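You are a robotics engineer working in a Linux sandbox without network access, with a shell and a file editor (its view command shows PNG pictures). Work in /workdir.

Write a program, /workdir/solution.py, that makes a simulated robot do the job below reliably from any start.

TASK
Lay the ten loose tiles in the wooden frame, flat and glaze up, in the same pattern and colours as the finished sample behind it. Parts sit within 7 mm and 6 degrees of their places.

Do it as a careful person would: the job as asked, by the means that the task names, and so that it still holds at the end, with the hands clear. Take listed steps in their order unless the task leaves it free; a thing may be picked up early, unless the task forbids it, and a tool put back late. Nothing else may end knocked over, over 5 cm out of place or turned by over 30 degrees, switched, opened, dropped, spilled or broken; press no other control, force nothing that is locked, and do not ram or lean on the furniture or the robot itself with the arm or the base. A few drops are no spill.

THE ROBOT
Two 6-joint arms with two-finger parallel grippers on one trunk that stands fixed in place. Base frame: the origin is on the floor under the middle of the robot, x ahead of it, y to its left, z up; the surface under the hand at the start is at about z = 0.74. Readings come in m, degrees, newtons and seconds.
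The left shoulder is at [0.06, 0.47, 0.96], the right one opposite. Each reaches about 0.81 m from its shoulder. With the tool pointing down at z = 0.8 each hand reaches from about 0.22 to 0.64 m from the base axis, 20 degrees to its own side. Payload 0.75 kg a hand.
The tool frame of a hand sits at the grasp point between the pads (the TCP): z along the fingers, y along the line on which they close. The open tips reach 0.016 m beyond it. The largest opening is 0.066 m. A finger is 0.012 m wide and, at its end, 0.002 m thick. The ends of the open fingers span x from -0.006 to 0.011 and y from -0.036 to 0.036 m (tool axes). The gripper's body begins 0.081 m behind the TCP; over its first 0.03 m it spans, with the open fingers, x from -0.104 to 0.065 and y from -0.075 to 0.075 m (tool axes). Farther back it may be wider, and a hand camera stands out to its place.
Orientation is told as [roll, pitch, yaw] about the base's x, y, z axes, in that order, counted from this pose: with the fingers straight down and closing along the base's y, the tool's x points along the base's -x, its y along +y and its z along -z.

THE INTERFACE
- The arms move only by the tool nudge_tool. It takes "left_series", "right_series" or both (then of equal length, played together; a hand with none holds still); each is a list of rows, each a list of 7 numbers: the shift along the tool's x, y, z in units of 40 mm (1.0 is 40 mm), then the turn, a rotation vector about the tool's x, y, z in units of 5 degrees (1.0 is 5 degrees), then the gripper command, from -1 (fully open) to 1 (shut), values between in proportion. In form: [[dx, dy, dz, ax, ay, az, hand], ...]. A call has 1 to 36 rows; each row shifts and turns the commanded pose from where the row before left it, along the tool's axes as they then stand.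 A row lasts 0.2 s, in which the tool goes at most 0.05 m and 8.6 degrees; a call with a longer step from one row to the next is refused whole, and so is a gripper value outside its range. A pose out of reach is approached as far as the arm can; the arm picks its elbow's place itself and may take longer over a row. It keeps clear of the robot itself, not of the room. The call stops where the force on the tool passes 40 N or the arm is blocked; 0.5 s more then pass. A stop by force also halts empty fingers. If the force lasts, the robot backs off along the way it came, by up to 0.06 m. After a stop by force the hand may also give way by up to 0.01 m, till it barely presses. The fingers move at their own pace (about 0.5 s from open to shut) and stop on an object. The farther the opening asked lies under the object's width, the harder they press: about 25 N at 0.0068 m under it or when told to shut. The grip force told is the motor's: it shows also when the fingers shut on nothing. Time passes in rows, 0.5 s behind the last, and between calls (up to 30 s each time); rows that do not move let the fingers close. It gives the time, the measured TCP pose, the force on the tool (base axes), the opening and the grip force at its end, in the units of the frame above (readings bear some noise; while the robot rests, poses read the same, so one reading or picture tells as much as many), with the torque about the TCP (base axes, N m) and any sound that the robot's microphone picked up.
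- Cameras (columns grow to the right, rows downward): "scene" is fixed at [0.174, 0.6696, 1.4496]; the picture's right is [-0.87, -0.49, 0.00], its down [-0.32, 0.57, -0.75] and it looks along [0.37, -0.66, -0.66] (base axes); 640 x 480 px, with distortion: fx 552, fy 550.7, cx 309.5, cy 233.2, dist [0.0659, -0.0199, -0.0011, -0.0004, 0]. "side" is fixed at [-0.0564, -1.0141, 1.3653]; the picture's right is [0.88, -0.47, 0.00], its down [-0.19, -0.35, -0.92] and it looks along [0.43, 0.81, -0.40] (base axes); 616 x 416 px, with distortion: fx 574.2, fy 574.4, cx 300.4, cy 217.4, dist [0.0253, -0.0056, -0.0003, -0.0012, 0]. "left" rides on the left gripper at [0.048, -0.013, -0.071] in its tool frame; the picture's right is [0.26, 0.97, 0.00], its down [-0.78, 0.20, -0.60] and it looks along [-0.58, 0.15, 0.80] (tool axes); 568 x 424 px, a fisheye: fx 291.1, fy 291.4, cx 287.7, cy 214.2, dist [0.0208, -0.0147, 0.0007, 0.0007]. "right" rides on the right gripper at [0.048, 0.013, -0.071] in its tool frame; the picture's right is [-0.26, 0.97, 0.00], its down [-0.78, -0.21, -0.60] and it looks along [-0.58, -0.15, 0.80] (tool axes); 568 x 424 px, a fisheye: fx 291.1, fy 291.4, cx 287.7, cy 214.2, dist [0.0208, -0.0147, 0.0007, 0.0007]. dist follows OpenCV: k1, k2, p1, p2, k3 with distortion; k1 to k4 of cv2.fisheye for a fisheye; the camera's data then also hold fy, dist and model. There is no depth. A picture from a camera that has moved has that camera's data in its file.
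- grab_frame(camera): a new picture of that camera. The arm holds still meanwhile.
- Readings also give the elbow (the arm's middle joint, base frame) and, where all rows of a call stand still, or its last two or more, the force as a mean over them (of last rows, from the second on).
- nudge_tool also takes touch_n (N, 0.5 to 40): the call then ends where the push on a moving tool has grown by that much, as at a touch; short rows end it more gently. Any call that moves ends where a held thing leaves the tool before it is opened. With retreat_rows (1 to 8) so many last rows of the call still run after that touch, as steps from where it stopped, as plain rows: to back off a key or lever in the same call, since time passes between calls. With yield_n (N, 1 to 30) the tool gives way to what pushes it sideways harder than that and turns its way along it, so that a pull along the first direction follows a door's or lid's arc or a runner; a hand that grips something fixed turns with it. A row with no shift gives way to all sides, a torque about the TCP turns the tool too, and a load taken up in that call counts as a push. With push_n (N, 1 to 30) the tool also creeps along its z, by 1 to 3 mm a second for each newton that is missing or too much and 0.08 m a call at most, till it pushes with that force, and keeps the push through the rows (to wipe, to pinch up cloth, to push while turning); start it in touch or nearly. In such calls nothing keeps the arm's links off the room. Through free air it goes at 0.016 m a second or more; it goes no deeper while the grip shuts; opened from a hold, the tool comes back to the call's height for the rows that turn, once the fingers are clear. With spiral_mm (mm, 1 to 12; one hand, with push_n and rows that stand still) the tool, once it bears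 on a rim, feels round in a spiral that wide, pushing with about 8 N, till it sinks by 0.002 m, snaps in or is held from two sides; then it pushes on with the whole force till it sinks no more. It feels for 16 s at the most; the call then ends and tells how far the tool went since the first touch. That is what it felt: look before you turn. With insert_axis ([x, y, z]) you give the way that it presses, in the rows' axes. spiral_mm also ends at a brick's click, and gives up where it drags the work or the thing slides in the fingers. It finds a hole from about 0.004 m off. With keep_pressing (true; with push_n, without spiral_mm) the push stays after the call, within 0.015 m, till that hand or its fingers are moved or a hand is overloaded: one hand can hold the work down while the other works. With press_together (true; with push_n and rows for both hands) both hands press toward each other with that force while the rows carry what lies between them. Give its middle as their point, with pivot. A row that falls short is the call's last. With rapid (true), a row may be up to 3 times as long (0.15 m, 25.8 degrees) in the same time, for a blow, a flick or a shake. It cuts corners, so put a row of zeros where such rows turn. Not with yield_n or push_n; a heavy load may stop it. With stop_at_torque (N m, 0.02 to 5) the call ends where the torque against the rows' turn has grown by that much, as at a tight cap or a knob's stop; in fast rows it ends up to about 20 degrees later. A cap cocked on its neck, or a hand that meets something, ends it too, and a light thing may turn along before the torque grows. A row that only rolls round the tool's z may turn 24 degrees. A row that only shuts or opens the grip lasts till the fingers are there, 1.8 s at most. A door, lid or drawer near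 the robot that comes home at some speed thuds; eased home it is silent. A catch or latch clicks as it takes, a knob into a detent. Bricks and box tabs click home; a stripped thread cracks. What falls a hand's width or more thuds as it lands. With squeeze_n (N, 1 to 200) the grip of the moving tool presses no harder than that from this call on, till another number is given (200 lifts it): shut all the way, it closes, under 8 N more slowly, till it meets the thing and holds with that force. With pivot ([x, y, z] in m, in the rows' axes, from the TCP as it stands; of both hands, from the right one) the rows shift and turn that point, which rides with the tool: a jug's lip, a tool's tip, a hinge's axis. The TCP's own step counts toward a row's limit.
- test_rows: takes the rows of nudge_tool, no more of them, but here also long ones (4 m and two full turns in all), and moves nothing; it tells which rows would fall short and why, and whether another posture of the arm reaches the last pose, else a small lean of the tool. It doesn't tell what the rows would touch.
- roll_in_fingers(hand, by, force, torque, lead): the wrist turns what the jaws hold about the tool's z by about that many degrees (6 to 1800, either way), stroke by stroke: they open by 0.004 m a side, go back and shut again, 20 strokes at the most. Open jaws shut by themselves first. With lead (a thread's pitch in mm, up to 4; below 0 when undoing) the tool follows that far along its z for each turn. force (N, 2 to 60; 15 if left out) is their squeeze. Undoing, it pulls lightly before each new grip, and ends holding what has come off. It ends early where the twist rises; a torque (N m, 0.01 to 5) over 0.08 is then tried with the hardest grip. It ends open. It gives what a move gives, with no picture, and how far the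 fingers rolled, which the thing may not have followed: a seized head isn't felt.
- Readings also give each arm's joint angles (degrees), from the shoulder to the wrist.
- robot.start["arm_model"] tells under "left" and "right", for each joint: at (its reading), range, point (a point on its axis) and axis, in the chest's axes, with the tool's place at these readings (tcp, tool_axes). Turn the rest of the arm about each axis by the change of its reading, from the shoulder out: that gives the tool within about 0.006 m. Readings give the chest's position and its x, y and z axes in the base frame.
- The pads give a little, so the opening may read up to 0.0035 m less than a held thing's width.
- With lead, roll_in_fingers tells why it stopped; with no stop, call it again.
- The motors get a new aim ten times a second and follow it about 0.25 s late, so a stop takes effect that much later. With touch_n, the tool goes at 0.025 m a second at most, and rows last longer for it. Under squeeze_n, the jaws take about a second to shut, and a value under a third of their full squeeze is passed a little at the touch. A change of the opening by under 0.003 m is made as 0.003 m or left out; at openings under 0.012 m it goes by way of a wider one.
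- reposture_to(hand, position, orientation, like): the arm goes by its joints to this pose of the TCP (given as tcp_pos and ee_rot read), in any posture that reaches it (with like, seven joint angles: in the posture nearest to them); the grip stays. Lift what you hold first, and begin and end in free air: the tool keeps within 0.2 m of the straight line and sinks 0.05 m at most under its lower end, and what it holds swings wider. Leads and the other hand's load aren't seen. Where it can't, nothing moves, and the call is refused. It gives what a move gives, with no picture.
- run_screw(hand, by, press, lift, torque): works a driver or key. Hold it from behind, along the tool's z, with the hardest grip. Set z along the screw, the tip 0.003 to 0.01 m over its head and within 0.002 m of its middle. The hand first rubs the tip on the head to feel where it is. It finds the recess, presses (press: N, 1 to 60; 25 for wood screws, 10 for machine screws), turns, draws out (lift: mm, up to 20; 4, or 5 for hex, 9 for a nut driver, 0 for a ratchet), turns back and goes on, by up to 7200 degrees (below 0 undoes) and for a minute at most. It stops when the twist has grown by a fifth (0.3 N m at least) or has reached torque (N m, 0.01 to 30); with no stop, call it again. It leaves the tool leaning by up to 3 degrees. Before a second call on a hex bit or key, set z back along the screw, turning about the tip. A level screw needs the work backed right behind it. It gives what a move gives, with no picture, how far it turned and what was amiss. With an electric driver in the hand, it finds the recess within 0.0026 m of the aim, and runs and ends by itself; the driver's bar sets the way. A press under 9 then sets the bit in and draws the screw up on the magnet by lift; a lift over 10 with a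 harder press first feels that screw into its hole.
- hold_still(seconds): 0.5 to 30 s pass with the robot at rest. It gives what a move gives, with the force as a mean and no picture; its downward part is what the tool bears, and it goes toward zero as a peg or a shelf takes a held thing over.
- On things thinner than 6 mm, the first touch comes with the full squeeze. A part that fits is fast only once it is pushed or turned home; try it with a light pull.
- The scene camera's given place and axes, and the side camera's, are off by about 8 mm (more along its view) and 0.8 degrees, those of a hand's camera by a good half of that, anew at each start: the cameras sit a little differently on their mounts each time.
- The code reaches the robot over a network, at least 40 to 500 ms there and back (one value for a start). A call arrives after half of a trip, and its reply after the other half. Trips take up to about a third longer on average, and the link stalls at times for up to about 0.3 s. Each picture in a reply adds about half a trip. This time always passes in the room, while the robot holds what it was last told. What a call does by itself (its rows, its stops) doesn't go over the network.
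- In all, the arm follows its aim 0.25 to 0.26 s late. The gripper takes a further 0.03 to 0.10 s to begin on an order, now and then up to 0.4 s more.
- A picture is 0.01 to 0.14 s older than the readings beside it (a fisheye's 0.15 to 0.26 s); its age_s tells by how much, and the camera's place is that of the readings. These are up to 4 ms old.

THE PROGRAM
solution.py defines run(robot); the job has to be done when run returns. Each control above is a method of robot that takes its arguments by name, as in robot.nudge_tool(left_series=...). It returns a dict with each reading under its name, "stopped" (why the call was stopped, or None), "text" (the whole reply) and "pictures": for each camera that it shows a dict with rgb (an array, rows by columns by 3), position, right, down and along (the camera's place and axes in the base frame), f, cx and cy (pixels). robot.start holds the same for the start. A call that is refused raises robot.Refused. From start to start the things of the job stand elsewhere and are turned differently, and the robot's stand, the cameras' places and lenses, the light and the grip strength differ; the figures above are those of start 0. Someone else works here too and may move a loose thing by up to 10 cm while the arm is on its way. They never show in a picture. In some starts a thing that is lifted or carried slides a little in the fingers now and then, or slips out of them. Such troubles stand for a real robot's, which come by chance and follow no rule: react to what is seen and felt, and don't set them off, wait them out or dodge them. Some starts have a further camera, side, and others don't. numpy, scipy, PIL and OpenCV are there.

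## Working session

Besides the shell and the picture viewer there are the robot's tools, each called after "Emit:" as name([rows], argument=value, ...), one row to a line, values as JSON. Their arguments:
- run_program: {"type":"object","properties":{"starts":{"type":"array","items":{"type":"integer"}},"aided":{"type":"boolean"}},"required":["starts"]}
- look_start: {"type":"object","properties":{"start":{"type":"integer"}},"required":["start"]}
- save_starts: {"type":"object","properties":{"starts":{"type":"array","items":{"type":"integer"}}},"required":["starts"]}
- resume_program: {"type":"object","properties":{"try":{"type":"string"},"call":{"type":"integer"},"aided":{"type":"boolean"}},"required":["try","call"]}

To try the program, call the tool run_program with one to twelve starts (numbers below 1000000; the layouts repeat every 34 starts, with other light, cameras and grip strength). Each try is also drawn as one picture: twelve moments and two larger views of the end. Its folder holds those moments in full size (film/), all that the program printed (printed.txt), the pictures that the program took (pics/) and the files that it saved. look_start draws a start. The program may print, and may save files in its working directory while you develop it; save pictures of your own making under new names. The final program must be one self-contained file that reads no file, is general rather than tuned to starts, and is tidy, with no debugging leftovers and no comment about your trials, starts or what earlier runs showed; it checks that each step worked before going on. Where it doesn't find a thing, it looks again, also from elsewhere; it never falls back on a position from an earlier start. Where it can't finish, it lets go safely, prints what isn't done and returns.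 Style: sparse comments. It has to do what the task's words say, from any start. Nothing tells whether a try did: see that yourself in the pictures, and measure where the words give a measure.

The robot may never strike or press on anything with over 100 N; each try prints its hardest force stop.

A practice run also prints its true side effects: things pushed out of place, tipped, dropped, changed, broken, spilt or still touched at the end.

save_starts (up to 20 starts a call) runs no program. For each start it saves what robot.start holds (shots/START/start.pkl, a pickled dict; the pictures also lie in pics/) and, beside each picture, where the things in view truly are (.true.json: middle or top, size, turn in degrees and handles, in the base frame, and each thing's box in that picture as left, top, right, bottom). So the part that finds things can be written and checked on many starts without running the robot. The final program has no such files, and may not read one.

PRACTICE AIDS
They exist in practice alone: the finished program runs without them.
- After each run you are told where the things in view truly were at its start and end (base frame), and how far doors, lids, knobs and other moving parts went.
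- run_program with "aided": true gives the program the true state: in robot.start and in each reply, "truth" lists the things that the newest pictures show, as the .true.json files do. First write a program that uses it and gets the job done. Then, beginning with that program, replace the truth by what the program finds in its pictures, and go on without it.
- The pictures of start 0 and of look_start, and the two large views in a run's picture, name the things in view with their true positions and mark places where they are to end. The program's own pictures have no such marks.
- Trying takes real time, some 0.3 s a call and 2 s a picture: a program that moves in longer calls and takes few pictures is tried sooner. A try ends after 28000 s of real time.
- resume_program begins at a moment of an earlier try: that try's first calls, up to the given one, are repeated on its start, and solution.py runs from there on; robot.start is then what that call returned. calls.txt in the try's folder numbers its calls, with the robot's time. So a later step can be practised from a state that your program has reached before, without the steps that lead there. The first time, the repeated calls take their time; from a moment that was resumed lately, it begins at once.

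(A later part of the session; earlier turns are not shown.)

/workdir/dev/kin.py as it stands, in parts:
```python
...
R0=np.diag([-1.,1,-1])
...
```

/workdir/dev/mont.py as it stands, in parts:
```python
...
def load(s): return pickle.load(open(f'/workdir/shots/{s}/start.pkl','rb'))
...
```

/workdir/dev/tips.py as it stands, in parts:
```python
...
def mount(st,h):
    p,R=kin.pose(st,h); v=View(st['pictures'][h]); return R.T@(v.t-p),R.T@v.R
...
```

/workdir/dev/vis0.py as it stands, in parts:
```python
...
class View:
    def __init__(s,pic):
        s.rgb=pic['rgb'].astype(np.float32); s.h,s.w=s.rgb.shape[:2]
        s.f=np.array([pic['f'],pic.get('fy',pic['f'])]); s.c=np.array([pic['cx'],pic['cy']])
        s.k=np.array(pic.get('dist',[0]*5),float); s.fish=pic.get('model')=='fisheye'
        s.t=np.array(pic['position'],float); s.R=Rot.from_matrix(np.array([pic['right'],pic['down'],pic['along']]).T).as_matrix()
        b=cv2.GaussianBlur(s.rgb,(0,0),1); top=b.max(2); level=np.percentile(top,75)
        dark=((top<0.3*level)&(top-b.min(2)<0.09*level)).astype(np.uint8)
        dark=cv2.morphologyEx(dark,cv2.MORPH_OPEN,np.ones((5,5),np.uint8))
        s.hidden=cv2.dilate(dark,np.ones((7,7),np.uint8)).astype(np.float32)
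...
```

View /workdir/view/a.png

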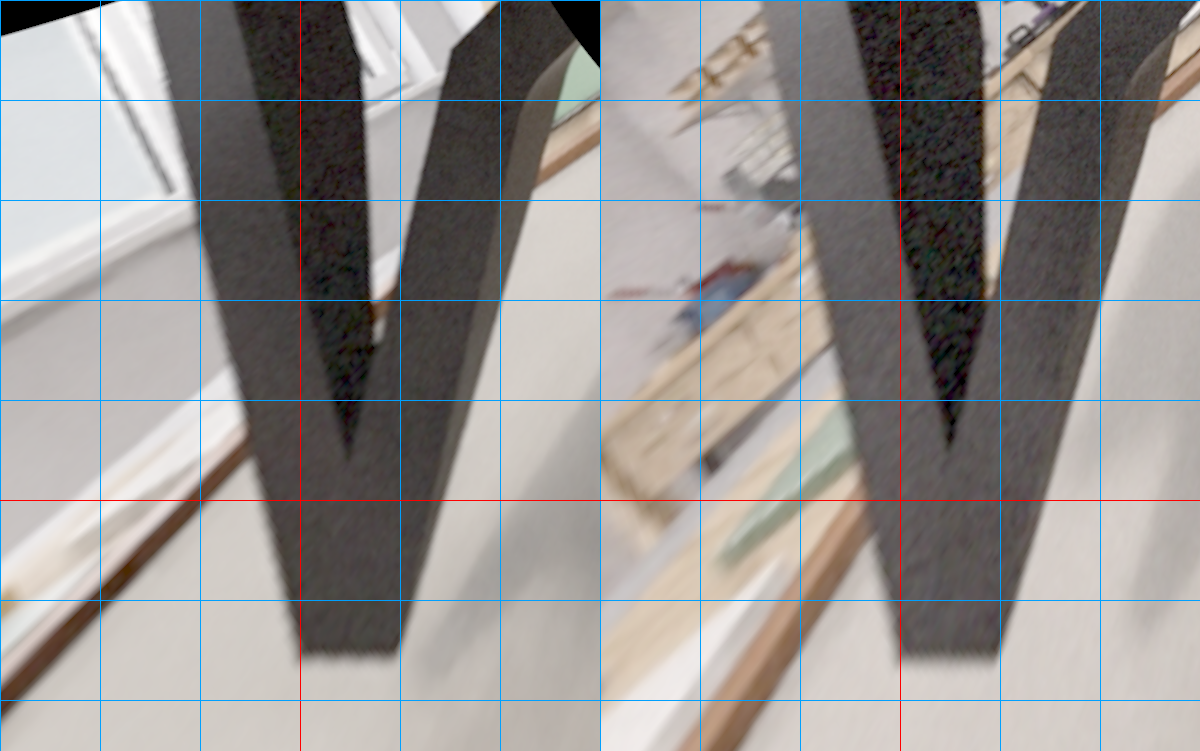

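```bash
cd /workdir/dev; cat > p1_base.py <<'EOF'
import itertools

import cv2
import numpy as np
from scipy.spatial.transform import Rotation

DEG = np.pi / 180
UP = np.array([0.0, 0.0, 1.0])

# The kit, in metres.
BOARD_Z, FLOOR_Z, RAIL_Z = 0.752, 0.764, 0.771
FRAME_OUT, FRAME_IN = 0.122, 0.1043
CELLS, PITCH, WIDTH, THICK = 4, 0.052, 0.050, 0.010
COLOURS = ("white", "yellow", "green", "blue")
PAINT = {  # top face, side face
    "wood": [(190, 163, 122), (130, 105, 75)],
    "rail": [(135, 78, 45), (80, 45, 25)],
    "floor": [(145, 143, 138), (100, 98, 95)],
    "white": [(232, 232, 229), (150, 147, 142)],
    "yellow": [(215, 172, 55), (170, 128, 42)],
    "green": [(88, 135, 98), (52, 80, 57)],
    "blue": [(48, 80, 140), (33, 46, 82)],
}

# The hand, in its tool frame. TIP lies between the fingers' lowest corners when the tool leans.
TIP = np.array([0.0098, 0.0, 0.0157])
TOOL_DOWN = np.diag([-1.0, 1.0, -1.0])
OPEN = 0.066


def turn(v):
    return cv2.Rodrigues(np.asarray(v, float))[0]


def turn_of(R):
    return Rotation.from_matrix(R).as_rotvec()


def about_z(a):
    return turn([0, 0, a])


def heading(a):
    return np.array([np.cos(a), np.sin(a), 0.0])


def wrap(a, period=2 * np.pi):
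    return (a + period / 2) % period - period / 2


def leaning(azimuth, lean):
    """Tool axes with the fingers leaning out toward azimuth and closing on a level line."""
    return about_z(azimuth) @ turn([0, -lean, 0]) @ TOOL_DOWN


class Box:
    def __init__(self, p, R, half, paint):
        self.p, self.R, self.half, self.paint = np.array(p, float), R, np.array(half, float), paint

    @property
    def yaw(self):
        return np.arctan2(self.R[1, 0], self.R[0, 0])

    def corners(self):
        return self.p + (np.array(list(itertools.product((-1, 1), repeat=3))) * self.half) @ self.R.T
EOF
cat > p2_vision.py <<'EOF'
TONE = (np.array([[0.2, 0.2, 0.2], [0.8, -0.8, 0.0], [0.4, 0.4, -0.8]]).T).astype(np.float32)


def tone(rgb):
    """Log brightness, red-green and yellow-blue: steps in these ignore gain and colour cast."""
    return np.log(np.asarray(rgb, np.float32) + 14) @ TONE


class View:
    def __init__(self, pic):
        self.rgb = np.asarray(pic["rgb"], np.float32)
        self.size = np.array(self.rgb.shape[1::-1])
        self.f = np.array([pic["f"], pic.get("fy", pic["f"])], float)
        self.c = np.array([pic["cx"], pic["cy"]], float)
        self.k = np.r_[np.asarray(pic.get("dist", []), float), np.zeros(5)][:5]
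        self.fisheye = pic.get("model") == "fisheye"
        self.p = np.array(pic["position"], float)
        self.R = Rotation.from_matrix(np.array([pic["right"], pic["down"], pic["along"]]).T).as_matrix()
        soft = cv2.GaussianBlur(self.rgb, (0, 0), 1)
        top = soft.max(2)
        level = np.percentile(top, 75)
        robot = ((top < 0.3 * level) & (top - soft.min(2) < 0.09 * level)).astype(np.uint8)
        robot = cv2.morphologyEx(robot, cv2.MORPH_OPEN, np.ones((7, 7), np.uint8))
        self.hidden = cv2.dilate(robot, np.ones((5, 5), np.uint8)).astype(np.float32)

    def pixels(self, points):
        x, y, z = np.moveaxis((points - self.p) @ self.R, -1, 0)
        k = self.k
        if self.fisheye:
            r = np.hypot(x, y) + 1e-12
            a = np.arctan2(r, z)
            s = np.minimum(a * a, 2.2)
            g = a * (1 + s * (k[0] + s * (k[1] + s * (k[2] + s * k[3])))) / r
            return np.stack([x * g, y * g], -1) * self.f + self.c
        z = np.maximum(z, 1e-3)
        x, y = x / z, y / z
        s = np.minimum(x * x + y * y, 1.5)
        g = 1 + s * (k[0] + s * (k[1] + s * k[4]))
        return np.stack([x * g + 2 * k[2] * x * y + k[3] * (s + 2 * x * x),
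                         y * g + 2 * k[3] * x * y + k[2] * (s + 2 * y * y)], -1) * self.f + self.c

    def rays(self, px):
        K = np.array([[self.f[0], 0, self.c[0]], [0, self.f[1], self.c[1]], [0, 0, 1]])
        px = np.asarray(px, float).reshape(-1, 1, 2)
        flat = cv2.fisheye.undistortPoints(px, K, self.k[:4]) if self.fisheye else cv2.undistortPoints(px, K, self.k)
        d = np.c_[flat.reshape(-1, 2), np.ones(len(px))]
        return d / np.linalg.norm(d, axis=1)[:, None] @ self.R.T


def sample(image, px, fill=0):
    px = px.astype(np.float32)
    return cv2.remap(image, px[..., 0], px[..., 1], cv2.INTER_LINEAR, borderValue=fill)


def cast(origin, rays, boxes):
    """Distance, box index and face kind (0 top, 1 side) of each ray's first hit."""
    reach, who, side = np.full(len(rays), np.inf), np.full(len(rays), -1), np.zeros(len(rays), int)
    for i, box in enumerate(boxes):
        d = rays @ box.R
        d[np.abs(d) < 1e-9] = 1e-9
        o = (origin - box.p) @ box.R
        near, far = (-np.sign(d) * box.half - o) / d, (np.sign(d) * box.half - o) / d
        t = near.max(1)
        hit = (t < far.min(1)) & (t > 0) & (t < reach)
        reach[hit], who[hit], side[hit] = t[hit], i, near.argmax(1)[hit] != 2
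    return reach, who, side


def outline(box, view, pitch):
    """Points and directions along a box's level edges, evenly spaced in the picture."""
    points, ways, names = [], [], []
    for name, (level, axis, sign) in enumerate(itertools.product((1, -1), (0, 1), (1, -1))):
        out = sign * box.R[:, 1 - axis]
        middle = box.p + out * box.half[1 - axis] + level * box.R[:, 2] * box.half[2]
        if level < 0 and (view.p - middle) @ out < 0:
            continue
        u = np.linspace(-1, 1, 25) * (box.half[axis] - 0.002)
        px = view.pixels(middle + u[:, None] * box.R[:, axis])
        run = np.r_[0, np.cumsum(np.minimum(np.linalg.norm(np.diff(px, axis=0), axis=1), 100))]
        n = int(run[-1] / pitch) + 1
        u = np.interp((np.arange(n) + 0.5) / n * run[-1], run, u)
        points.append(middle + u[:, None] * box.R[:, axis])
        ways.append(np.tile(box.R[:, axis], (n, 1)))
        names.append(np.full(n, name))
    return np.vstack(points), np.vstack(ways), np.concatenate(names)


class Edges:
    """Visible model edges of the chosen boxes, each point with its best matches across the edge."""

    def __init__(self, view, boxes, chosen, reach):
        pitch = (7 if view.fisheye else 3.5) * (1.6 if reach > 20 else 1)
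        parts = [outline(box, view, pitch) for box in chosen]
        points, ways, name = (np.concatenate([part[k] for part in parts]) for k in range(3))
        owner = np.concatenate([np.full(len(part[0]), boxes.index(box)) for box, part in zip(chosen, parts)])
        px = view.pixels(points)
        distance = np.linalg.norm(points - view.p, axis=1)
        keep = (px > 3).all(1) & (px < view.size - 4).all(1) & ((points - view.p) @ view.R[:, 2] > 0.3 * distance)
        self.count = 0
        if keep.sum() < 4:
            return
        keep[keep] = sample(view.hidden, px[None, keep], 1)[0] == 0
        if keep.sum() < 4:
            return
        points, ways, name, owner, px, distance = (a[keep] for a in (points, ways, name, owner, px, distance))
        along = view.pixels(points + ways * 1e-4) - px
        along /= np.linalg.norm(along, axis=1)[:, None] + 1e-12
        normal = along[:, ::-1] * [1, -1]
        _, who1, side1 = cast(view.p, view.rays(px + normal * 1.2), boxes)
        _, who0, side0 = cast(view.p, view.rays(px - normal * 1.2), boxes)
        clear = cast(view.p, (points - view.p) / distance[:, None], boxes)[0] > distance - 0.0015
        paints = np.array([PAINT[box.paint] for box in boxes] + [PAINT["wood"]], float)
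        glared = paints.copy()
        glazed = [i for i, box in enumerate(boxes) if box.paint in COLOURS]
        glared[glazed, 0] = 0.25 * paints[glazed, 0] + 0.75 * 235
        steps = np.array([tone(p)[who1, side1] - tone(p)[who0, side0] for p in (paints, glared)])
        keep = clear & ((who1 == owner) | (who0 == owner)) & (np.linalg.norm(steps[0], axis=1) > 0.1)
        if keep.sum() < 4:
            return
        self.points, self.name, self.owner, self.px, self.normal = (a[keep] for a in (points, name, owner, px, normal))
        self.count = len(self.points)
        self.match(view, along[keep], steps[:, keep], reach)
        self.slope = np.stack([((view.pixels(self.points + d * 1e-5) - self.px) * self.normal).sum(1) * 1e5
                               for d in np.eye(3)], 1)

    def match(self, view, along, steps, reach):
        u = np.arange(-reach - 3, reach + 3.1, 0.5)
        line = self.px[:, None] + u[None, :, None] * self.normal[:, None]
        profile = sum(sample(view.rgb, line + a * along[:, None]) for a in (-1.5, 0, 1.5)) / 3
        tones = tone(profile)
        sharp = np.linalg.norm(profile[:, 7:-5] - profile[:, 5:-7] + profile[:, 8:-4] - profile[:, 4:-8], axis=2)
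        seen = (tones[:, 8:-4] + tones[:, 10:-2] - tones[:, 4:-8] - tones[:, 2:-10]) / 2
        strength = np.linalg.norm(seen, axis=2) + 1e-6
        score = 0
        for step, trust in zip(steps, (1, 0.7)):
            size = np.linalg.norm(step, axis=1)[:, None] + 1e-6
            agree = (seen * step[:, None]).sum(2) / (strength * size)
            score = np.maximum(score, trust * np.clip((agree - 0.35) / 0.5, 0, 1)
                               * np.clip(strength / (0.5 * np.maximum(size, 0.2)) - 0.15, 0, 1))
        peak = np.zeros_like(sharp, bool)
        peak[:, 1:-1] = (sharp[:, 1:-1] >= sharp[:, :-2]) & (sharp[:, 1:-1] > sharp[:, 2:])
        score = score * peak * np.clip(sharp / 25, 0, 1) * (sample(view.hidden, line, 1)[:, 6:-6] == 0)
        rows = np.arange(self.count)[:, None]
        best = np.argsort(-score, axis=1)[:, :4]
        i = np.clip(best, 1, sharp.shape[1] - 2)
        a, b, c = sharp[rows, i - 1], sharp[rows, i], sharp[rows, i + 1]
        self.offset = u[6:-6][i] + 0.5 * np.clip(0.5 * (a - c) / np.minimum(a - 2 * b + c, -1e-6), -1, 1)
        self.score = score[rows, best]

    def settle(self, J, centre, guesses, widths, weight=0.3):
        """Anneal from each guess toward the matches under a unit prior about centre; keep the best."""
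        outer = (J[:, :, None] * J[:, None]).reshape(self.count, -1)
        eye = np.eye(len(centre))
        for width in widths:
            pull = self.nearness(guesses @ J.T, width)
            total = pull.sum(2)
            target = (pull * self.offset).sum(2) / (total + 1e-9)
            total = total / (total + 0.25) * weight / max(width * width / 2, 0.6)
            info = (total @ outer).reshape(-1, *eye.shape) + eye
            guesses = np.linalg.solve(info, ((total * target) @ J + centre)[..., None])[..., 0]
        fits = self.nearness(guesses @ J.T, widths[-1]).max(2)
        best = (fits.sum(1) * weight - 0.25 * ((guesses - centre) ** 2).sum(1)).argmax()
        self.fit, self.info = fits[best], info[best]
        return guesses[best]

    def nearness(self, shifts, width):
        return self.score * np.exp(-0.5 * np.minimum(((self.offset - shifts[:, :, None]) / width) ** 2, 60))


def align(view, boxes, chosen, free, levels, riding=None):
    """Shift and turn the view and boxes named in free onto the picture's edges.

    free maps each to a 6 x k root of its pose covariance; levels are (reach in px, guesses);
    riding is a box that moves with the camera. Returns the last edges, or None if none show.
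    """
    rng = np.random.default_rng(0)
    ends = np.cumsum([0] + [root.shape[1] for root in free.values()])
    moved = np.zeros(ends[-1])
    edges = None
    for reach, tries in levels:
        edges = Edges(view, boxes, chosen, reach)
        if not edges.count:
            return None
        columns = []
        for thing, root in free.items():
            twist = np.c_[edges.slope, np.cross(edges.points - thing.p, edges.slope)] @ root
            if thing is view:
                columns.append(-twist * (edges.owner != (boxes.index(riding) if riding else -1))[:, None])
            else:
                columns.append(twist * (edges.owner == boxes.index(thing))[:, None])
        J = np.hstack(columns)
        guesses = rng.normal(size=(tries, len(moved)))
        guesses[0] = 0
        guesses *= min(1.3, 0.45 * reach / (np.sqrt(((guesses @ J.T) ** 2).mean()) + 1e-9))
        step = edges.settle(J, -moved, guesses, np.geomspace(max(reach / 4, 1.3), max(reach / 25, 1.1), 9))
        moved += step
        for (thing, root), a, b in zip(free.items(), ends, ends[1:]):
            twist = root @ step[a:b]
            Q, pivot = turn(twist[3:]), thing.p
            for part in [thing] + ([riding] if thing is view and riding else []):
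                part.p, part.R = pivot + Q @ (part.p - pivot) + twist[:3], Q @ part.R
    spread = np.linalg.inv(edges.info)
    edges.spread = {thing: root @ spread[a:b, a:b] @ root.T for (thing, root), a, b in zip(free.items(), ends, ends[1:])}
    return edges


def flat_root(shift, spin):
    return np.eye(6)[:, [0, 1, 5]] * [shift, shift, spin]


def full_root(shift, spin):
    return np.diag([shift] * 3 + [spin] * 3)


def frame_boxes(centre, yaw):
    """The frame's backer and its four rails."""
    boxes = [Box([*centre[:2], (BOARD_Z + FLOOR_Z) / 2], about_z(yaw),
                 [FRAME_OUT, FRAME_OUT, (FLOOR_Z - BOARD_Z) / 2], "floor")]
    for k in range(4):
        a = yaw + k * np.pi / 2
        boxes.append(Box(np.r_[centre[:2], (FLOOR_Z + RAIL_Z) / 2] + heading(a) * (FRAME_IN + FRAME_OUT) / 2, about_z(a),
                         [(FRAME_OUT - FRAME_IN) / 2, FRAME_OUT, (RAIL_Z - FLOOR_Z) / 2], "rail"))
    return boxes
EOF
cat > p3_arm.py <<'EOF'
class Arm:
    """One arm: its joint model, what the pictures have shown about that model's errors, and its moves."""

    # Joint reading minus command while a joint moves up or down its range (friction).
    LAG = np.array([[-0.08, -0.3, -0.25, -0.1, -0.1, -0.1], [0.1, 1.2, 0.25, 0.1, 0.2, 0.1]]) * DEG
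    # Joint offsets, camera mount shift and turn, shift of the arm's base.
    DOUBT = np.r_[np.array([1.5, 1, 1, 4, 2, 4]) * DEG, [0.005] * 3, [0.5 * DEG] * 3, 0.008, 0.008, 0.004]

    def __init__(self, robot, name):
        self.robot, self.name, self.state = robot, name, robot.start
        model = robot.start["arm_model"][name]
        self.joints = [i for i, (low, high) in enumerate(model["range"]) if high > low]
        axes, chest = np.array(robot.start["chest axes"]).T, np.array(robot.start["chest position"])
        self.zero = np.array(model["at"])[self.joints] * DEG
        self.limits = np.array(model["range"])[self.joints] * DEG
        self.pivots = np.array(model["point"])[self.joints] @ axes.T + chest
        self.axes = np.array(model["axis"])[self.joints] @ axes.T
        self.axes /= np.linalg.norm(self.axes, axis=1)[:, None]
        self.home = (axes @ model["tcp"] + chest, Rotation.from_matrix(axes @ np.array(model["tool_axes"]).T).as_matrix())
        self.shoulder = self.pivots[1]
        self.side = np.sign(self.shoulder[1])
        self.hand = np.linalg.norm(self.home[0] - self.pivots[4])
        self.error, self.doubt = np.zeros(15), np.diag(self.DOUBT ** 2)
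        self.lag = self.LAG.copy()
        self.q = self.zero
        self.read(robot.start)
        self.command, self.grip, self.way = self.q.copy(), OPEN, np.zeros(6, int)
        view = View(robot.start["pictures"][name])
        p, R = self.forward(self.q)[:2]
        self.mount = (R.T @ (view.p - p), R.T @ view.R)

    def forward(self, q):
        R, t, axes, pivots = np.eye(3), np.zeros(3), [], []
        for axis, pivot, angle in zip(self.axes, self.pivots, q - self.zero):
            axes.append(R @ axis)
            pivots.append(R @ pivot + t)
            Q = turn(axis * angle)
            t, R = t + R @ (pivot - Q @ pivot), R @ Q
        return R @ self.home[0] + t, R @ self.home[1], np.array(axes), np.array(pivots)

    def pose(self, q=None, error=None):
        """True place of TIP, true tool axes, and their Jacobian."""
        error = self.error if error is None else error
        p, R, axes, pivots = self.forward((self.q if q is None else q) + error[:6])
        p = p + R @ TIP
        return p + error[12:], R, np.vstack([np.cross(axes, p - pivots).T, axes.T])

    def camera(self, error=None):
        error = self.error if error is None else error
        p, R, _ = self.pose(error=error)
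        return p + R @ (self.mount[0] + error[6:9] - TIP), R @ turn(error[9:12]) @ self.mount[1]

    def camera_slope(self):
        p, R = self.camera()
        moved = [self.camera(self.error + 1e-5 * d) for d in np.eye(15)]
        return np.array([np.r_[a - p, turn_of(B @ R.T)] for a, B in moved]).T * 1e5

    def learn(self, slope, miss, noise):
        gain = self.doubt @ slope.T @ np.linalg.inv(slope @ self.doubt @ slope.T + noise)
        self.error = self.error + gain @ miss
        self.doubt = self.doubt - gain @ slope @ self.doubt
        self.doubt = (self.doubt + self.doubt.T) / 2

    def read(self, state):
        self.state = state
        self.gap = state[self.name + "_finger_gap"]
        told = np.array(state[self.name + "_joint angles"])[self.joints] * DEG
        p, R, axes, pivots = self.forward(told)
        turned = Rotation.from_euler("xyz", state[self.name + "_ee_rot"], degrees=True).as_matrix() @ TOOL_DOWN
        miss = np.r_[state[self.name + "_tcp_pos"] - p, turn_of(turned @ R.T)]
        scale = np.array([6.0] * 3 + [1.0] * 3)
        J = np.vstack([np.cross(axes, p - pivots).T, axes.T]) * scale[:, None]
        self.q = told + np.linalg.solve(J.T @ J + np.eye(6), J.T @ (miss * scale))

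    def stretch(self, tip, R):
        """Distance from shoulder to wrist that this pose needs."""
        return np.linalg.norm(tip - self.error[12:] - R @ (TIP + UP * self.hand) - self.shoulder)

    def solve(self, tip, R, q=None):
        """Joint readings that truly give this pose, elbow up and wrist bent down; None if there are none."""
        if q is None:
            wrist = tip - R @ (TIP + UP * self.hand) - self.shoulder
            q = np.array([-self.side * np.arctan2(wrist[1], wrist[0]) - self.error[0], 35 * DEG, 80 * DEG, 0, 45 * DEG, 0])
            q[5] -= turn_of(self.pose(q)[1].T @ R)[2] * self.side
        q = q.copy()
        for _ in range(60):
            p, Q, J = self.pose(q)
            miss = np.r_[tip - p, turn_of(R @ Q.T)]
            if np.abs(miss).max() < 2e-5:
                bent = q + self.error[:6]
                if bent[4] < 0:
                    q = bent * [1, 1, 1, 1, -1, 1] + [0, 0, 0, np.pi, 0, np.pi] - self.error[:6]
                q = wrap(q)
                return q if (np.abs(q - self.limits.mean(1)) < np.ptp(self.limits, axis=1) / 2 - 4 * DEG).all() else None
            step = np.linalg.solve(J.T @ J + 1e-6 * np.eye(6), J.T @ miss)
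            q += step * min(1, 0.4 / np.abs(step).max())
            q[2] = max(q[2], 8 * DEG)
        return None

    def place_tip(self, tip, q):
        """Set the first three joints for the tip's place, with the wrist joints as they are."""
        q = q.copy()
        for _ in range(12):
            p, _, J = self.pose(q)
            if np.abs(tip - p).max() < 2e-5:
                break
            step = np.linalg.solve(J[:3, :3].T @ J[:3, :3] + 1e-5 * np.eye(3), J[:3, :3].T @ (tip - p))
            q[:3] += step * min(1, 0.3 / np.abs(step).max())
            q[2] = max(q[2], 12 * DEG)
        return q

    def send(self, commands, **options):
        """Play joint commands as rows of tool steps, splitting any that are too long."""
        squeeze = float(np.clip(1 - 2 * self.grip / OPEN, -1, 1))
        rows = []
        for command in commands:
            (p, R), (p1, R1) = self.forward(self.command)[:2], self.forward(command)[:2]
            spin = turn_of(R.T @ R1)
            n = int(max(np.linalg.norm(p1 - p) / 0.045, np.linalg.norm(spin) / (8 * DEG))) + 1
            for _ in range(n):
                rows.append([*map(float, np.r_[R.T @ (p1 - p) / 0.04, spin / (5 * DEG)] / n), squeeze])
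                R = R @ turn(spin / n)
            self.command = command
        while rows:
            self.read(self.robot.nudge_tool(**{self.name + "_series": rows[:36]}, **options))
            rows = rows[36:]
            if self.state["stopped"]:
                self.command = self.q.copy()
                return False
        return True

    def follow(self, path, rest=1, **options):
        """Run through joint targets, leading each joint by its friction."""
        commands, before, start = [], self.q, self.q
        held = self.command - self.q
        for q in path:
            moves = np.abs(q - before) > 0.03 * DEG
            self.way = np.where(moves, q < before, self.way)
            held = np.where(moves, -self.lag[self.way, range(6)], held)
            commands.append(q + held)
            before = np.where(moves, q, before)
        return self.send(commands + commands[-1:] * rest, **options)

    def line(self, tip, R, step=0.03):
        """Joint targets that take the tip straight to this pose."""
        goal = self.solve(tip, R)
        if goal is None:
            raise Unreachable
        p = self.pose()[0]
        n = int(max(np.linalg.norm(tip - p) / step, np.abs(goal - self.q).max() / (7 * DEG))) + 1
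        return [self.place_tip(p + (tip - p) * s, self.q + (goal - self.q) * s) for s in np.arange(1, n + 1) / n]

    def go(self, tip, R, step=0.03, **options):
        return self.follow(self.line(tip, R, step), **options)

    def fingers(self, opening, **options):
        self.grip = opening
        return self.send([self.command], **options)


class Unreachable(Exception):
    pass
EOF
cat > dbg.py <<'EOF'
import numpy as np, cv2, pickle
class Rec:
    """logs calls, keeps pictures"""
    def __init__(s,robot): s._r=robot; s.start=robot.start; s.Refused=robot.Refused; s.truth=robot.start.get('truth'); s.f=open('log.txt','w'); s.n=0; s.clock=0
    def __getattr__(s,k):
        fn=getattr(s._r,k)
        def call(**a):
            r=fn(**a); s.n+=1
            if r.get('truth'): s.truth=r['truth']
            if r.get('clock'): s.clock=r['clock']
            if r.get('stopped'): s.log('STOP',r['stopped'])
            return r
        return call
    def log(s,*a):
        print('[%d %.0fs]'%(s.n,s.clock),*[np.round(x,2).tolist() if isinstance(x,np.ndarray) else (round(float(x),3) if isinstance(x,(float,np.floating)) else x) for x in a],file=s.f,flush=True)
def overlay(view,e,name,k=1):
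    im=cv2.resize(view.rgb.astype(np.uint8),None,fx=k,fy=k,interpolation=cv2.INTER_CUBIC)
    if e is not None and e.count:
        for p,f in zip(e.px,e.fit):
            cv2.circle(im,tuple(int(round(v*8)) for v in((p+.5)*k-.5)),10,(0,255,0) if f>0.3 else(255,0,0),-1,cv2.LINE_AA,3)
    if name: cv2.imwrite(name,im[:,:,::-1],[cv2.IMWRITE_JPEG_QUALITY,88])
    return im
EOF
cat > e1.py <<'EOF'
import sys; sys.path.insert(0,'/workdir/dev')
from dbg import Rec, overlay
import json
def run(robot):
    robot=Rec(robot); L=robot.log
    arms={h:Arm(robot,h) for h in('left','right')}
    T=json.load(open('/workdir/shots/0/pics/000_scene.true.json'))['things']
    cols=['green','blue','white','white','green','white','green','yellow','blue','yellow']
    tiles=[Box(x['centre'],about_z(x['yaw']*DEG),np.array(x['size'])/2,c) for x,c in zip(T,cols)]
    boxes=tiles+frame_boxes([0.545,0.01],0)
    def truth(t):
        c=[x for x in robot.truth if x['name'] in('oblong tile','square tile')]
        x=min(c,key=lambda x:np.linalg.norm(np.array(x['centre'])-t.p)); return x['centre'],x['yaw'],x['tilt']
    def look(arm,held=None,loose=None,wide=False):
        view=View(robot.grab_frame(camera=arm.name)['pictures'][arm.name])
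        view.p,view.R=p0,R0=arm.camera(); S=arm.camera_slope()
        noise=np.diag([0.0007]*3+[0.15*DEG]*3)**2
        C=S@arm.doubt@S.T+noise; root=np.linalg.cholesky(C)
        if held is not None:
            p,R,_=arm.pose(); held.p,held.R=p+R@held.rel[0],R@held.rel[1]
        known=[b for b in boxes if b is not held and b is not loose]
        e=align(view,boxes,known,{view:root},((60,200),(14,20),(4,1)) if wide else((14,20),(4,1),(3,1)),held)
        miss=np.r_[view.p-p0,turn_of(view.R@R0.T)]
        post=e.spread[view]; info=np.linalg.inv(post)-np.linalg.inv(C)+1e-3*np.eye(6); N=np.linalg.inv(info)
        arm.learn(S,N@np.linalg.solve(post,miss),N+noise)
        L('look',arm.name,e.count,e.fit.mean(),miss*([1e3]*3+[1/DEG]*3))
        for t in(held,loose):
            if t is None: continue
            e2=align(view,boxes,[t],{t:full_root(0.004,4*DEG) if t is held else flat_root(0.012,10*DEG)},((30,60),(8,10),(3,1)))
            if e2: L('  tile',e2.count,e2.fit.mean(),t.p*1e3,t.yaw/DEG,t.R[:,2]/DEG,'truth',truth(t))
            if t is held:
                p,R,_=arm.pose(); a,B=arm.camera(); Q=B@view.R.T
                t.p,t.R=a+Q@(t.p-view.p),Q@t.R; t.rel=(R.T@(t.p-p),R.T@t.R)
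        e=align(view,boxes,boxes,{view:root*1e-3},((3,1),))
        overlay(view,e,'o%03d.jpg'%robot.n)
        return view
    def tips(arm,view):
        view.p,view.R=arm.mount[0]+arm.error[6:9],turn(arm.error[9:12])@arm.mount[1]
        out=[]
        for sg in(-1,1):
            g=view.pixels(TIP+[0,sg*arm.gap/2,0]); x0,y0=int(g[0])-45,int(g[1])-45
            im=cv2.resize(view.rgb[y0:y0+90,x0:x0+90].max(2),None,fx=4,fy=4,interpolation=cv2.INTER_CUBIC)
            m=cv2.morphologyEx((im<np.percentile(im,8)+32).astype(np.uint8),cv2.MORPH_OPEN,np.ones((5,5),np.uint8))
            n,lab,stt,_=cv2.connectedComponentsWithStats(m); yy,xx=np.nonzero(lab==1+stt[1:,4].argmax()); i=np.argmax(-sg*0.6*xx-yy)
            out.append([(xx[i]+.5)/4-.5+x0,(yy[i]+.5)/4-.5+y0])
        d=view.rays(out); X=np.linalg.lstsq(np.c_[-d[0],d[1]],[0,arm.gap,0],rcond=None)[0]
        miss=TIP-(view.p+(X[0]*d[0]+X[1]*d[1])/2); L('tips',miss*1e3)
        S=np.zeros((3,15)); S[:,6:9]=np.eye(3); v=TIP-view.p; S[:,9:12]=np.cross(np.eye(3),v).T
        arm.learn(S,miss,np.eye(3)*0.0004**2)
    def go(arm,tip,R,tag='',step=0.03,**k):
        tip=np.array(tip,float); arm.go(tip,R,step,**k); p,Q,_=arm.pose()
        L('go',tag,tip*1e3,'err',(p-tip)*1e3,turn_of(Q@R.T)/DEG,'q-u',(arm.q-arm.command)/DEG,'F',arm.state[arm.name+'_ft_force'],arm.gap)
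    for a in arms.values():
        p=np.array([0.25,0.40*a.side,0.98]); q=a.solve(p+TOOL_DOWN@TIP,TOOL_DOWN)
        a.read(robot.reposture_to(hand=a.name,position=p.tolist(),orientation=[0,0,0])); a.command=q
        L('sync',(a.q-q)/DEG,q/DEG)
    a=arms['right']
    go(a,[0.48,-0.25,0.90],leaning(0,10*DEG)); v=look(a,wide=True); tips(a,v)
    go(a,[0.48,-0.08,0.88],leaning(45*DEG,30*DEG)); v=look(a,wide=True); tips(a,v)
    go(a,[0.48,-0.2,0.84],leaning(90*DEG,35*DEG)); v=look(a,wide=True); tips(a,v)
    L(a.error*([1/DEG]*6+[1e3]*3+[1/DEG]*3+[1e3]*3))
    for t,az,depth,lean,dst,daz in((tiles[5],94,0.006,40,[0.51,-0.04],0),(tiles[9],5,0.005,40,[0.485,0.035],0)):
        R=leaning(az*DEG,lean*DEG); a.grip=OPEN
        go(a,t.p+UP*0.03,R,'hover'); look(a,loose=t)
        go(a,t.p+UP*(0.005-depth),R,'down',0.008); look(a,loose=t)
        a.fingers(0); p,Q,_=a.pose(); L('shut',a.gap,p*1e3,a.state['right_finger_force']); t.rel=(Q.T@(t.p-p),Q.T@t.R); look(a,held=t)
        go(a,t.p+UP*0.04,R,'lift',0.015); look(a,held=t); L('rel',t.rel[0]*1e3)
        R=leaning(daz*DEG,lean*DEG)
        go(a,[*dst,0.80],R,'carry'); look(a,held=t); L('rel',t.rel[0]*1e3)
        for z in(0.782,0.776,0.772,0.768,0.764):
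            go(a,[*dst,z],R,'lower',0.008)
        look(a,held=t); L('rel',t.rel[0]*1e3)
        a.fingers(0.056); go(a,[*dst,0.80],R,'up',0.012)
        t.p[2]=0.769; t.R=about_z(t.yaw); look(a,loose=t)
    t=tiles[9]; a.fingers(0); R=leaning(45*DEG,40*DEG)
    for press,d in((0.004,[0.02,0,0]),(0.008,[0.02,0,0]),(0.008,[0,0.02,0])):
        c=t.p.copy()
        go(a,c+UP*0.025,R,'over'); go(a,c+UP*(0.005-press),R,'press',0.006)
        for s in(0.5,1): go(a,c+UP*(0.005-press)+np.array(d)*s,R,'drag',0.004)
        go(a,a.pose()[0]+UP*0.03,R,'up',0.012); t.p=c+np.array(d)*0.7; look(a,loose=t)
    t=tiles[5]; R=leaning(30*DEG,40*DEG); c=t.p-[0.064,0,0]
    go(a,c+UP*0.03,R,'over'); go(a,c-UP*0.001,R,'down',0.006)
    for s in(0.015,0.03,0.045,0.06): go(a,c-UP*0.001+[s,0,0],R,'push',0.005)
    go(a,a.pose()[0]+[-0.005,0,0.03],R,'up',0.012); t.p[0]+=0.047; look(a,loose=t)
    robot.grab_frame(camera='scene')
EOF
cat > build.sh <<'EOF'
#!/bin/bash
cd /workdir/dev; python3 - "$@" <<'PY'
import sys
open('/workdir/solution.py','w').write('\n\n\n'.join(open(f).read().strip('\n') for f in sys.argv[1:])+'\n')
PY
EOF
chmod +x build.sh; ./build.sh p1_base.py p2_vision.py p3_arm.py e1.py; cd /workdir; python3 - <<'EOF'
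import sys,pickle; sys.path.insert(0,'/workdir')
from solution import *
class R: start=pickle.load(open('/workdir/shots/0/start.pkl','rb'))
for h in('left','right'):
    a=Arm(R,h); s=a.side
    for p,az,l in(([0.25,0.4*s,0.98],0,0),([0.465,0.225*s,0.757],-94*s,40),([0.5,0.32*s,0.757],0,40),([0.5,0.0,0.77],-45*s,40),([0.5,0.3*s,0.77],45*s,30)):
        q=a.solve(np.array(p),leaning(az*DEG,l*DEG)); print(h,None if q is None else (q/DEG).round(1))
EOF
```

```text
left [ 19.3 -26.9 128.2   0.   78.7  19.3]
left [  15.5   38.8  100.6   57.5   48.3 -121.4]
left [  25.9   29.5  121.8 -116.4   18.2  138. ]
left [47.4 49.1 75.4 -5.7 15.6  7.3]
left [ 33.   35.8  97.8 -41.3  47.7 106.8]
right [ 19.3 -26.9 128.2   0.   78.7  19.2]
right [  15.4   38.8  100.6   57.5   48.3 -121.5]
right [  25.9   29.6  121.8 -116.6   18.3  138.1]
right [47.4 49.1 75.4 -5.7 15.6  7.2]
right [ 33.   35.8  97.8 -41.3  47.7 106.8]
```

Emit:
run_program(starts=[0], aided=true)

```text
start 0: the program ran to its end; ended at 95 s after 74 calls; force stops 0; side effects: none; picture: runs/006_start0/film.png
truly, at the start (base frame, m): oblong tile middle [0.465, 0.245, 0.757], turned -87.0 degrees; square tile middle [0.5, 0.36, 0.757], turned -85.0 degrees; oblong tile middle [0.55, -0.225, 0.757], turned -92.0 degrees; oblong tile middle [0.635, 0.245, 0.757], turned -93.0 degrees; oblong tile middle [0.635, -0.225, 0.757], turned -88.0 degrees; oblong tile middle [0.465, -0.225, 0.757], turned -86.0 degrees; oblong tile middle [0.563, 0.227, 0.757], turned -85.0 degrees; square tile middle [0.61, 0.362, 0.757], turned 53.0 degrees; square tile middle [0.595, -0.34, 0.757], turned -87.0 degrees; square tile middle [0.495, -0.317, 0.757], turned 95.0 degrees; wooden frame middle [0.545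, 0.01, 0.761], turned -90.0 degrees; tile kit board middle [0.555, 0.01, 0.746], turned -90.0 degrees
truly, at the end (base frame, m): oblong tile middle [0.464, 0.253, 0.757], turned -85.0 degrees; square tile middle [0.5, 0.36, 0.757], turned -85.0 degrees; oblong tile middle [0.55, -0.225, 0.757], turned -92.0 degrees; oblong tile middle [0.635, 0.245, 0.757], turned -93.0 degrees; oblong tile middle [0.635, -0.225, 0.757], turned -88.0 degrees; oblong tile middle [0.518, -0.083, 0.757], turned -173.0 degrees; oblong tile middle [0.572, 0.251, 0.757], turned -86.0 degrees; square tile middle [0.61, 0.362, 0.757], turned 53.0 degrees; square tile middle [0.595, -0.34, 0.757], turned -87.0 degrees; square tile middle [0.453, 0.009, 0.77], turned 70.0 degrees; tile kit board middle [0.555, 0.01, 0.746], turned -90.0 degrees; wooden frame middle [0.594, 0.074, 0.761], turned -94.0 degrees; finished sample middle [0.825, 0.01, 0.868], turned -90.0 degrees
```

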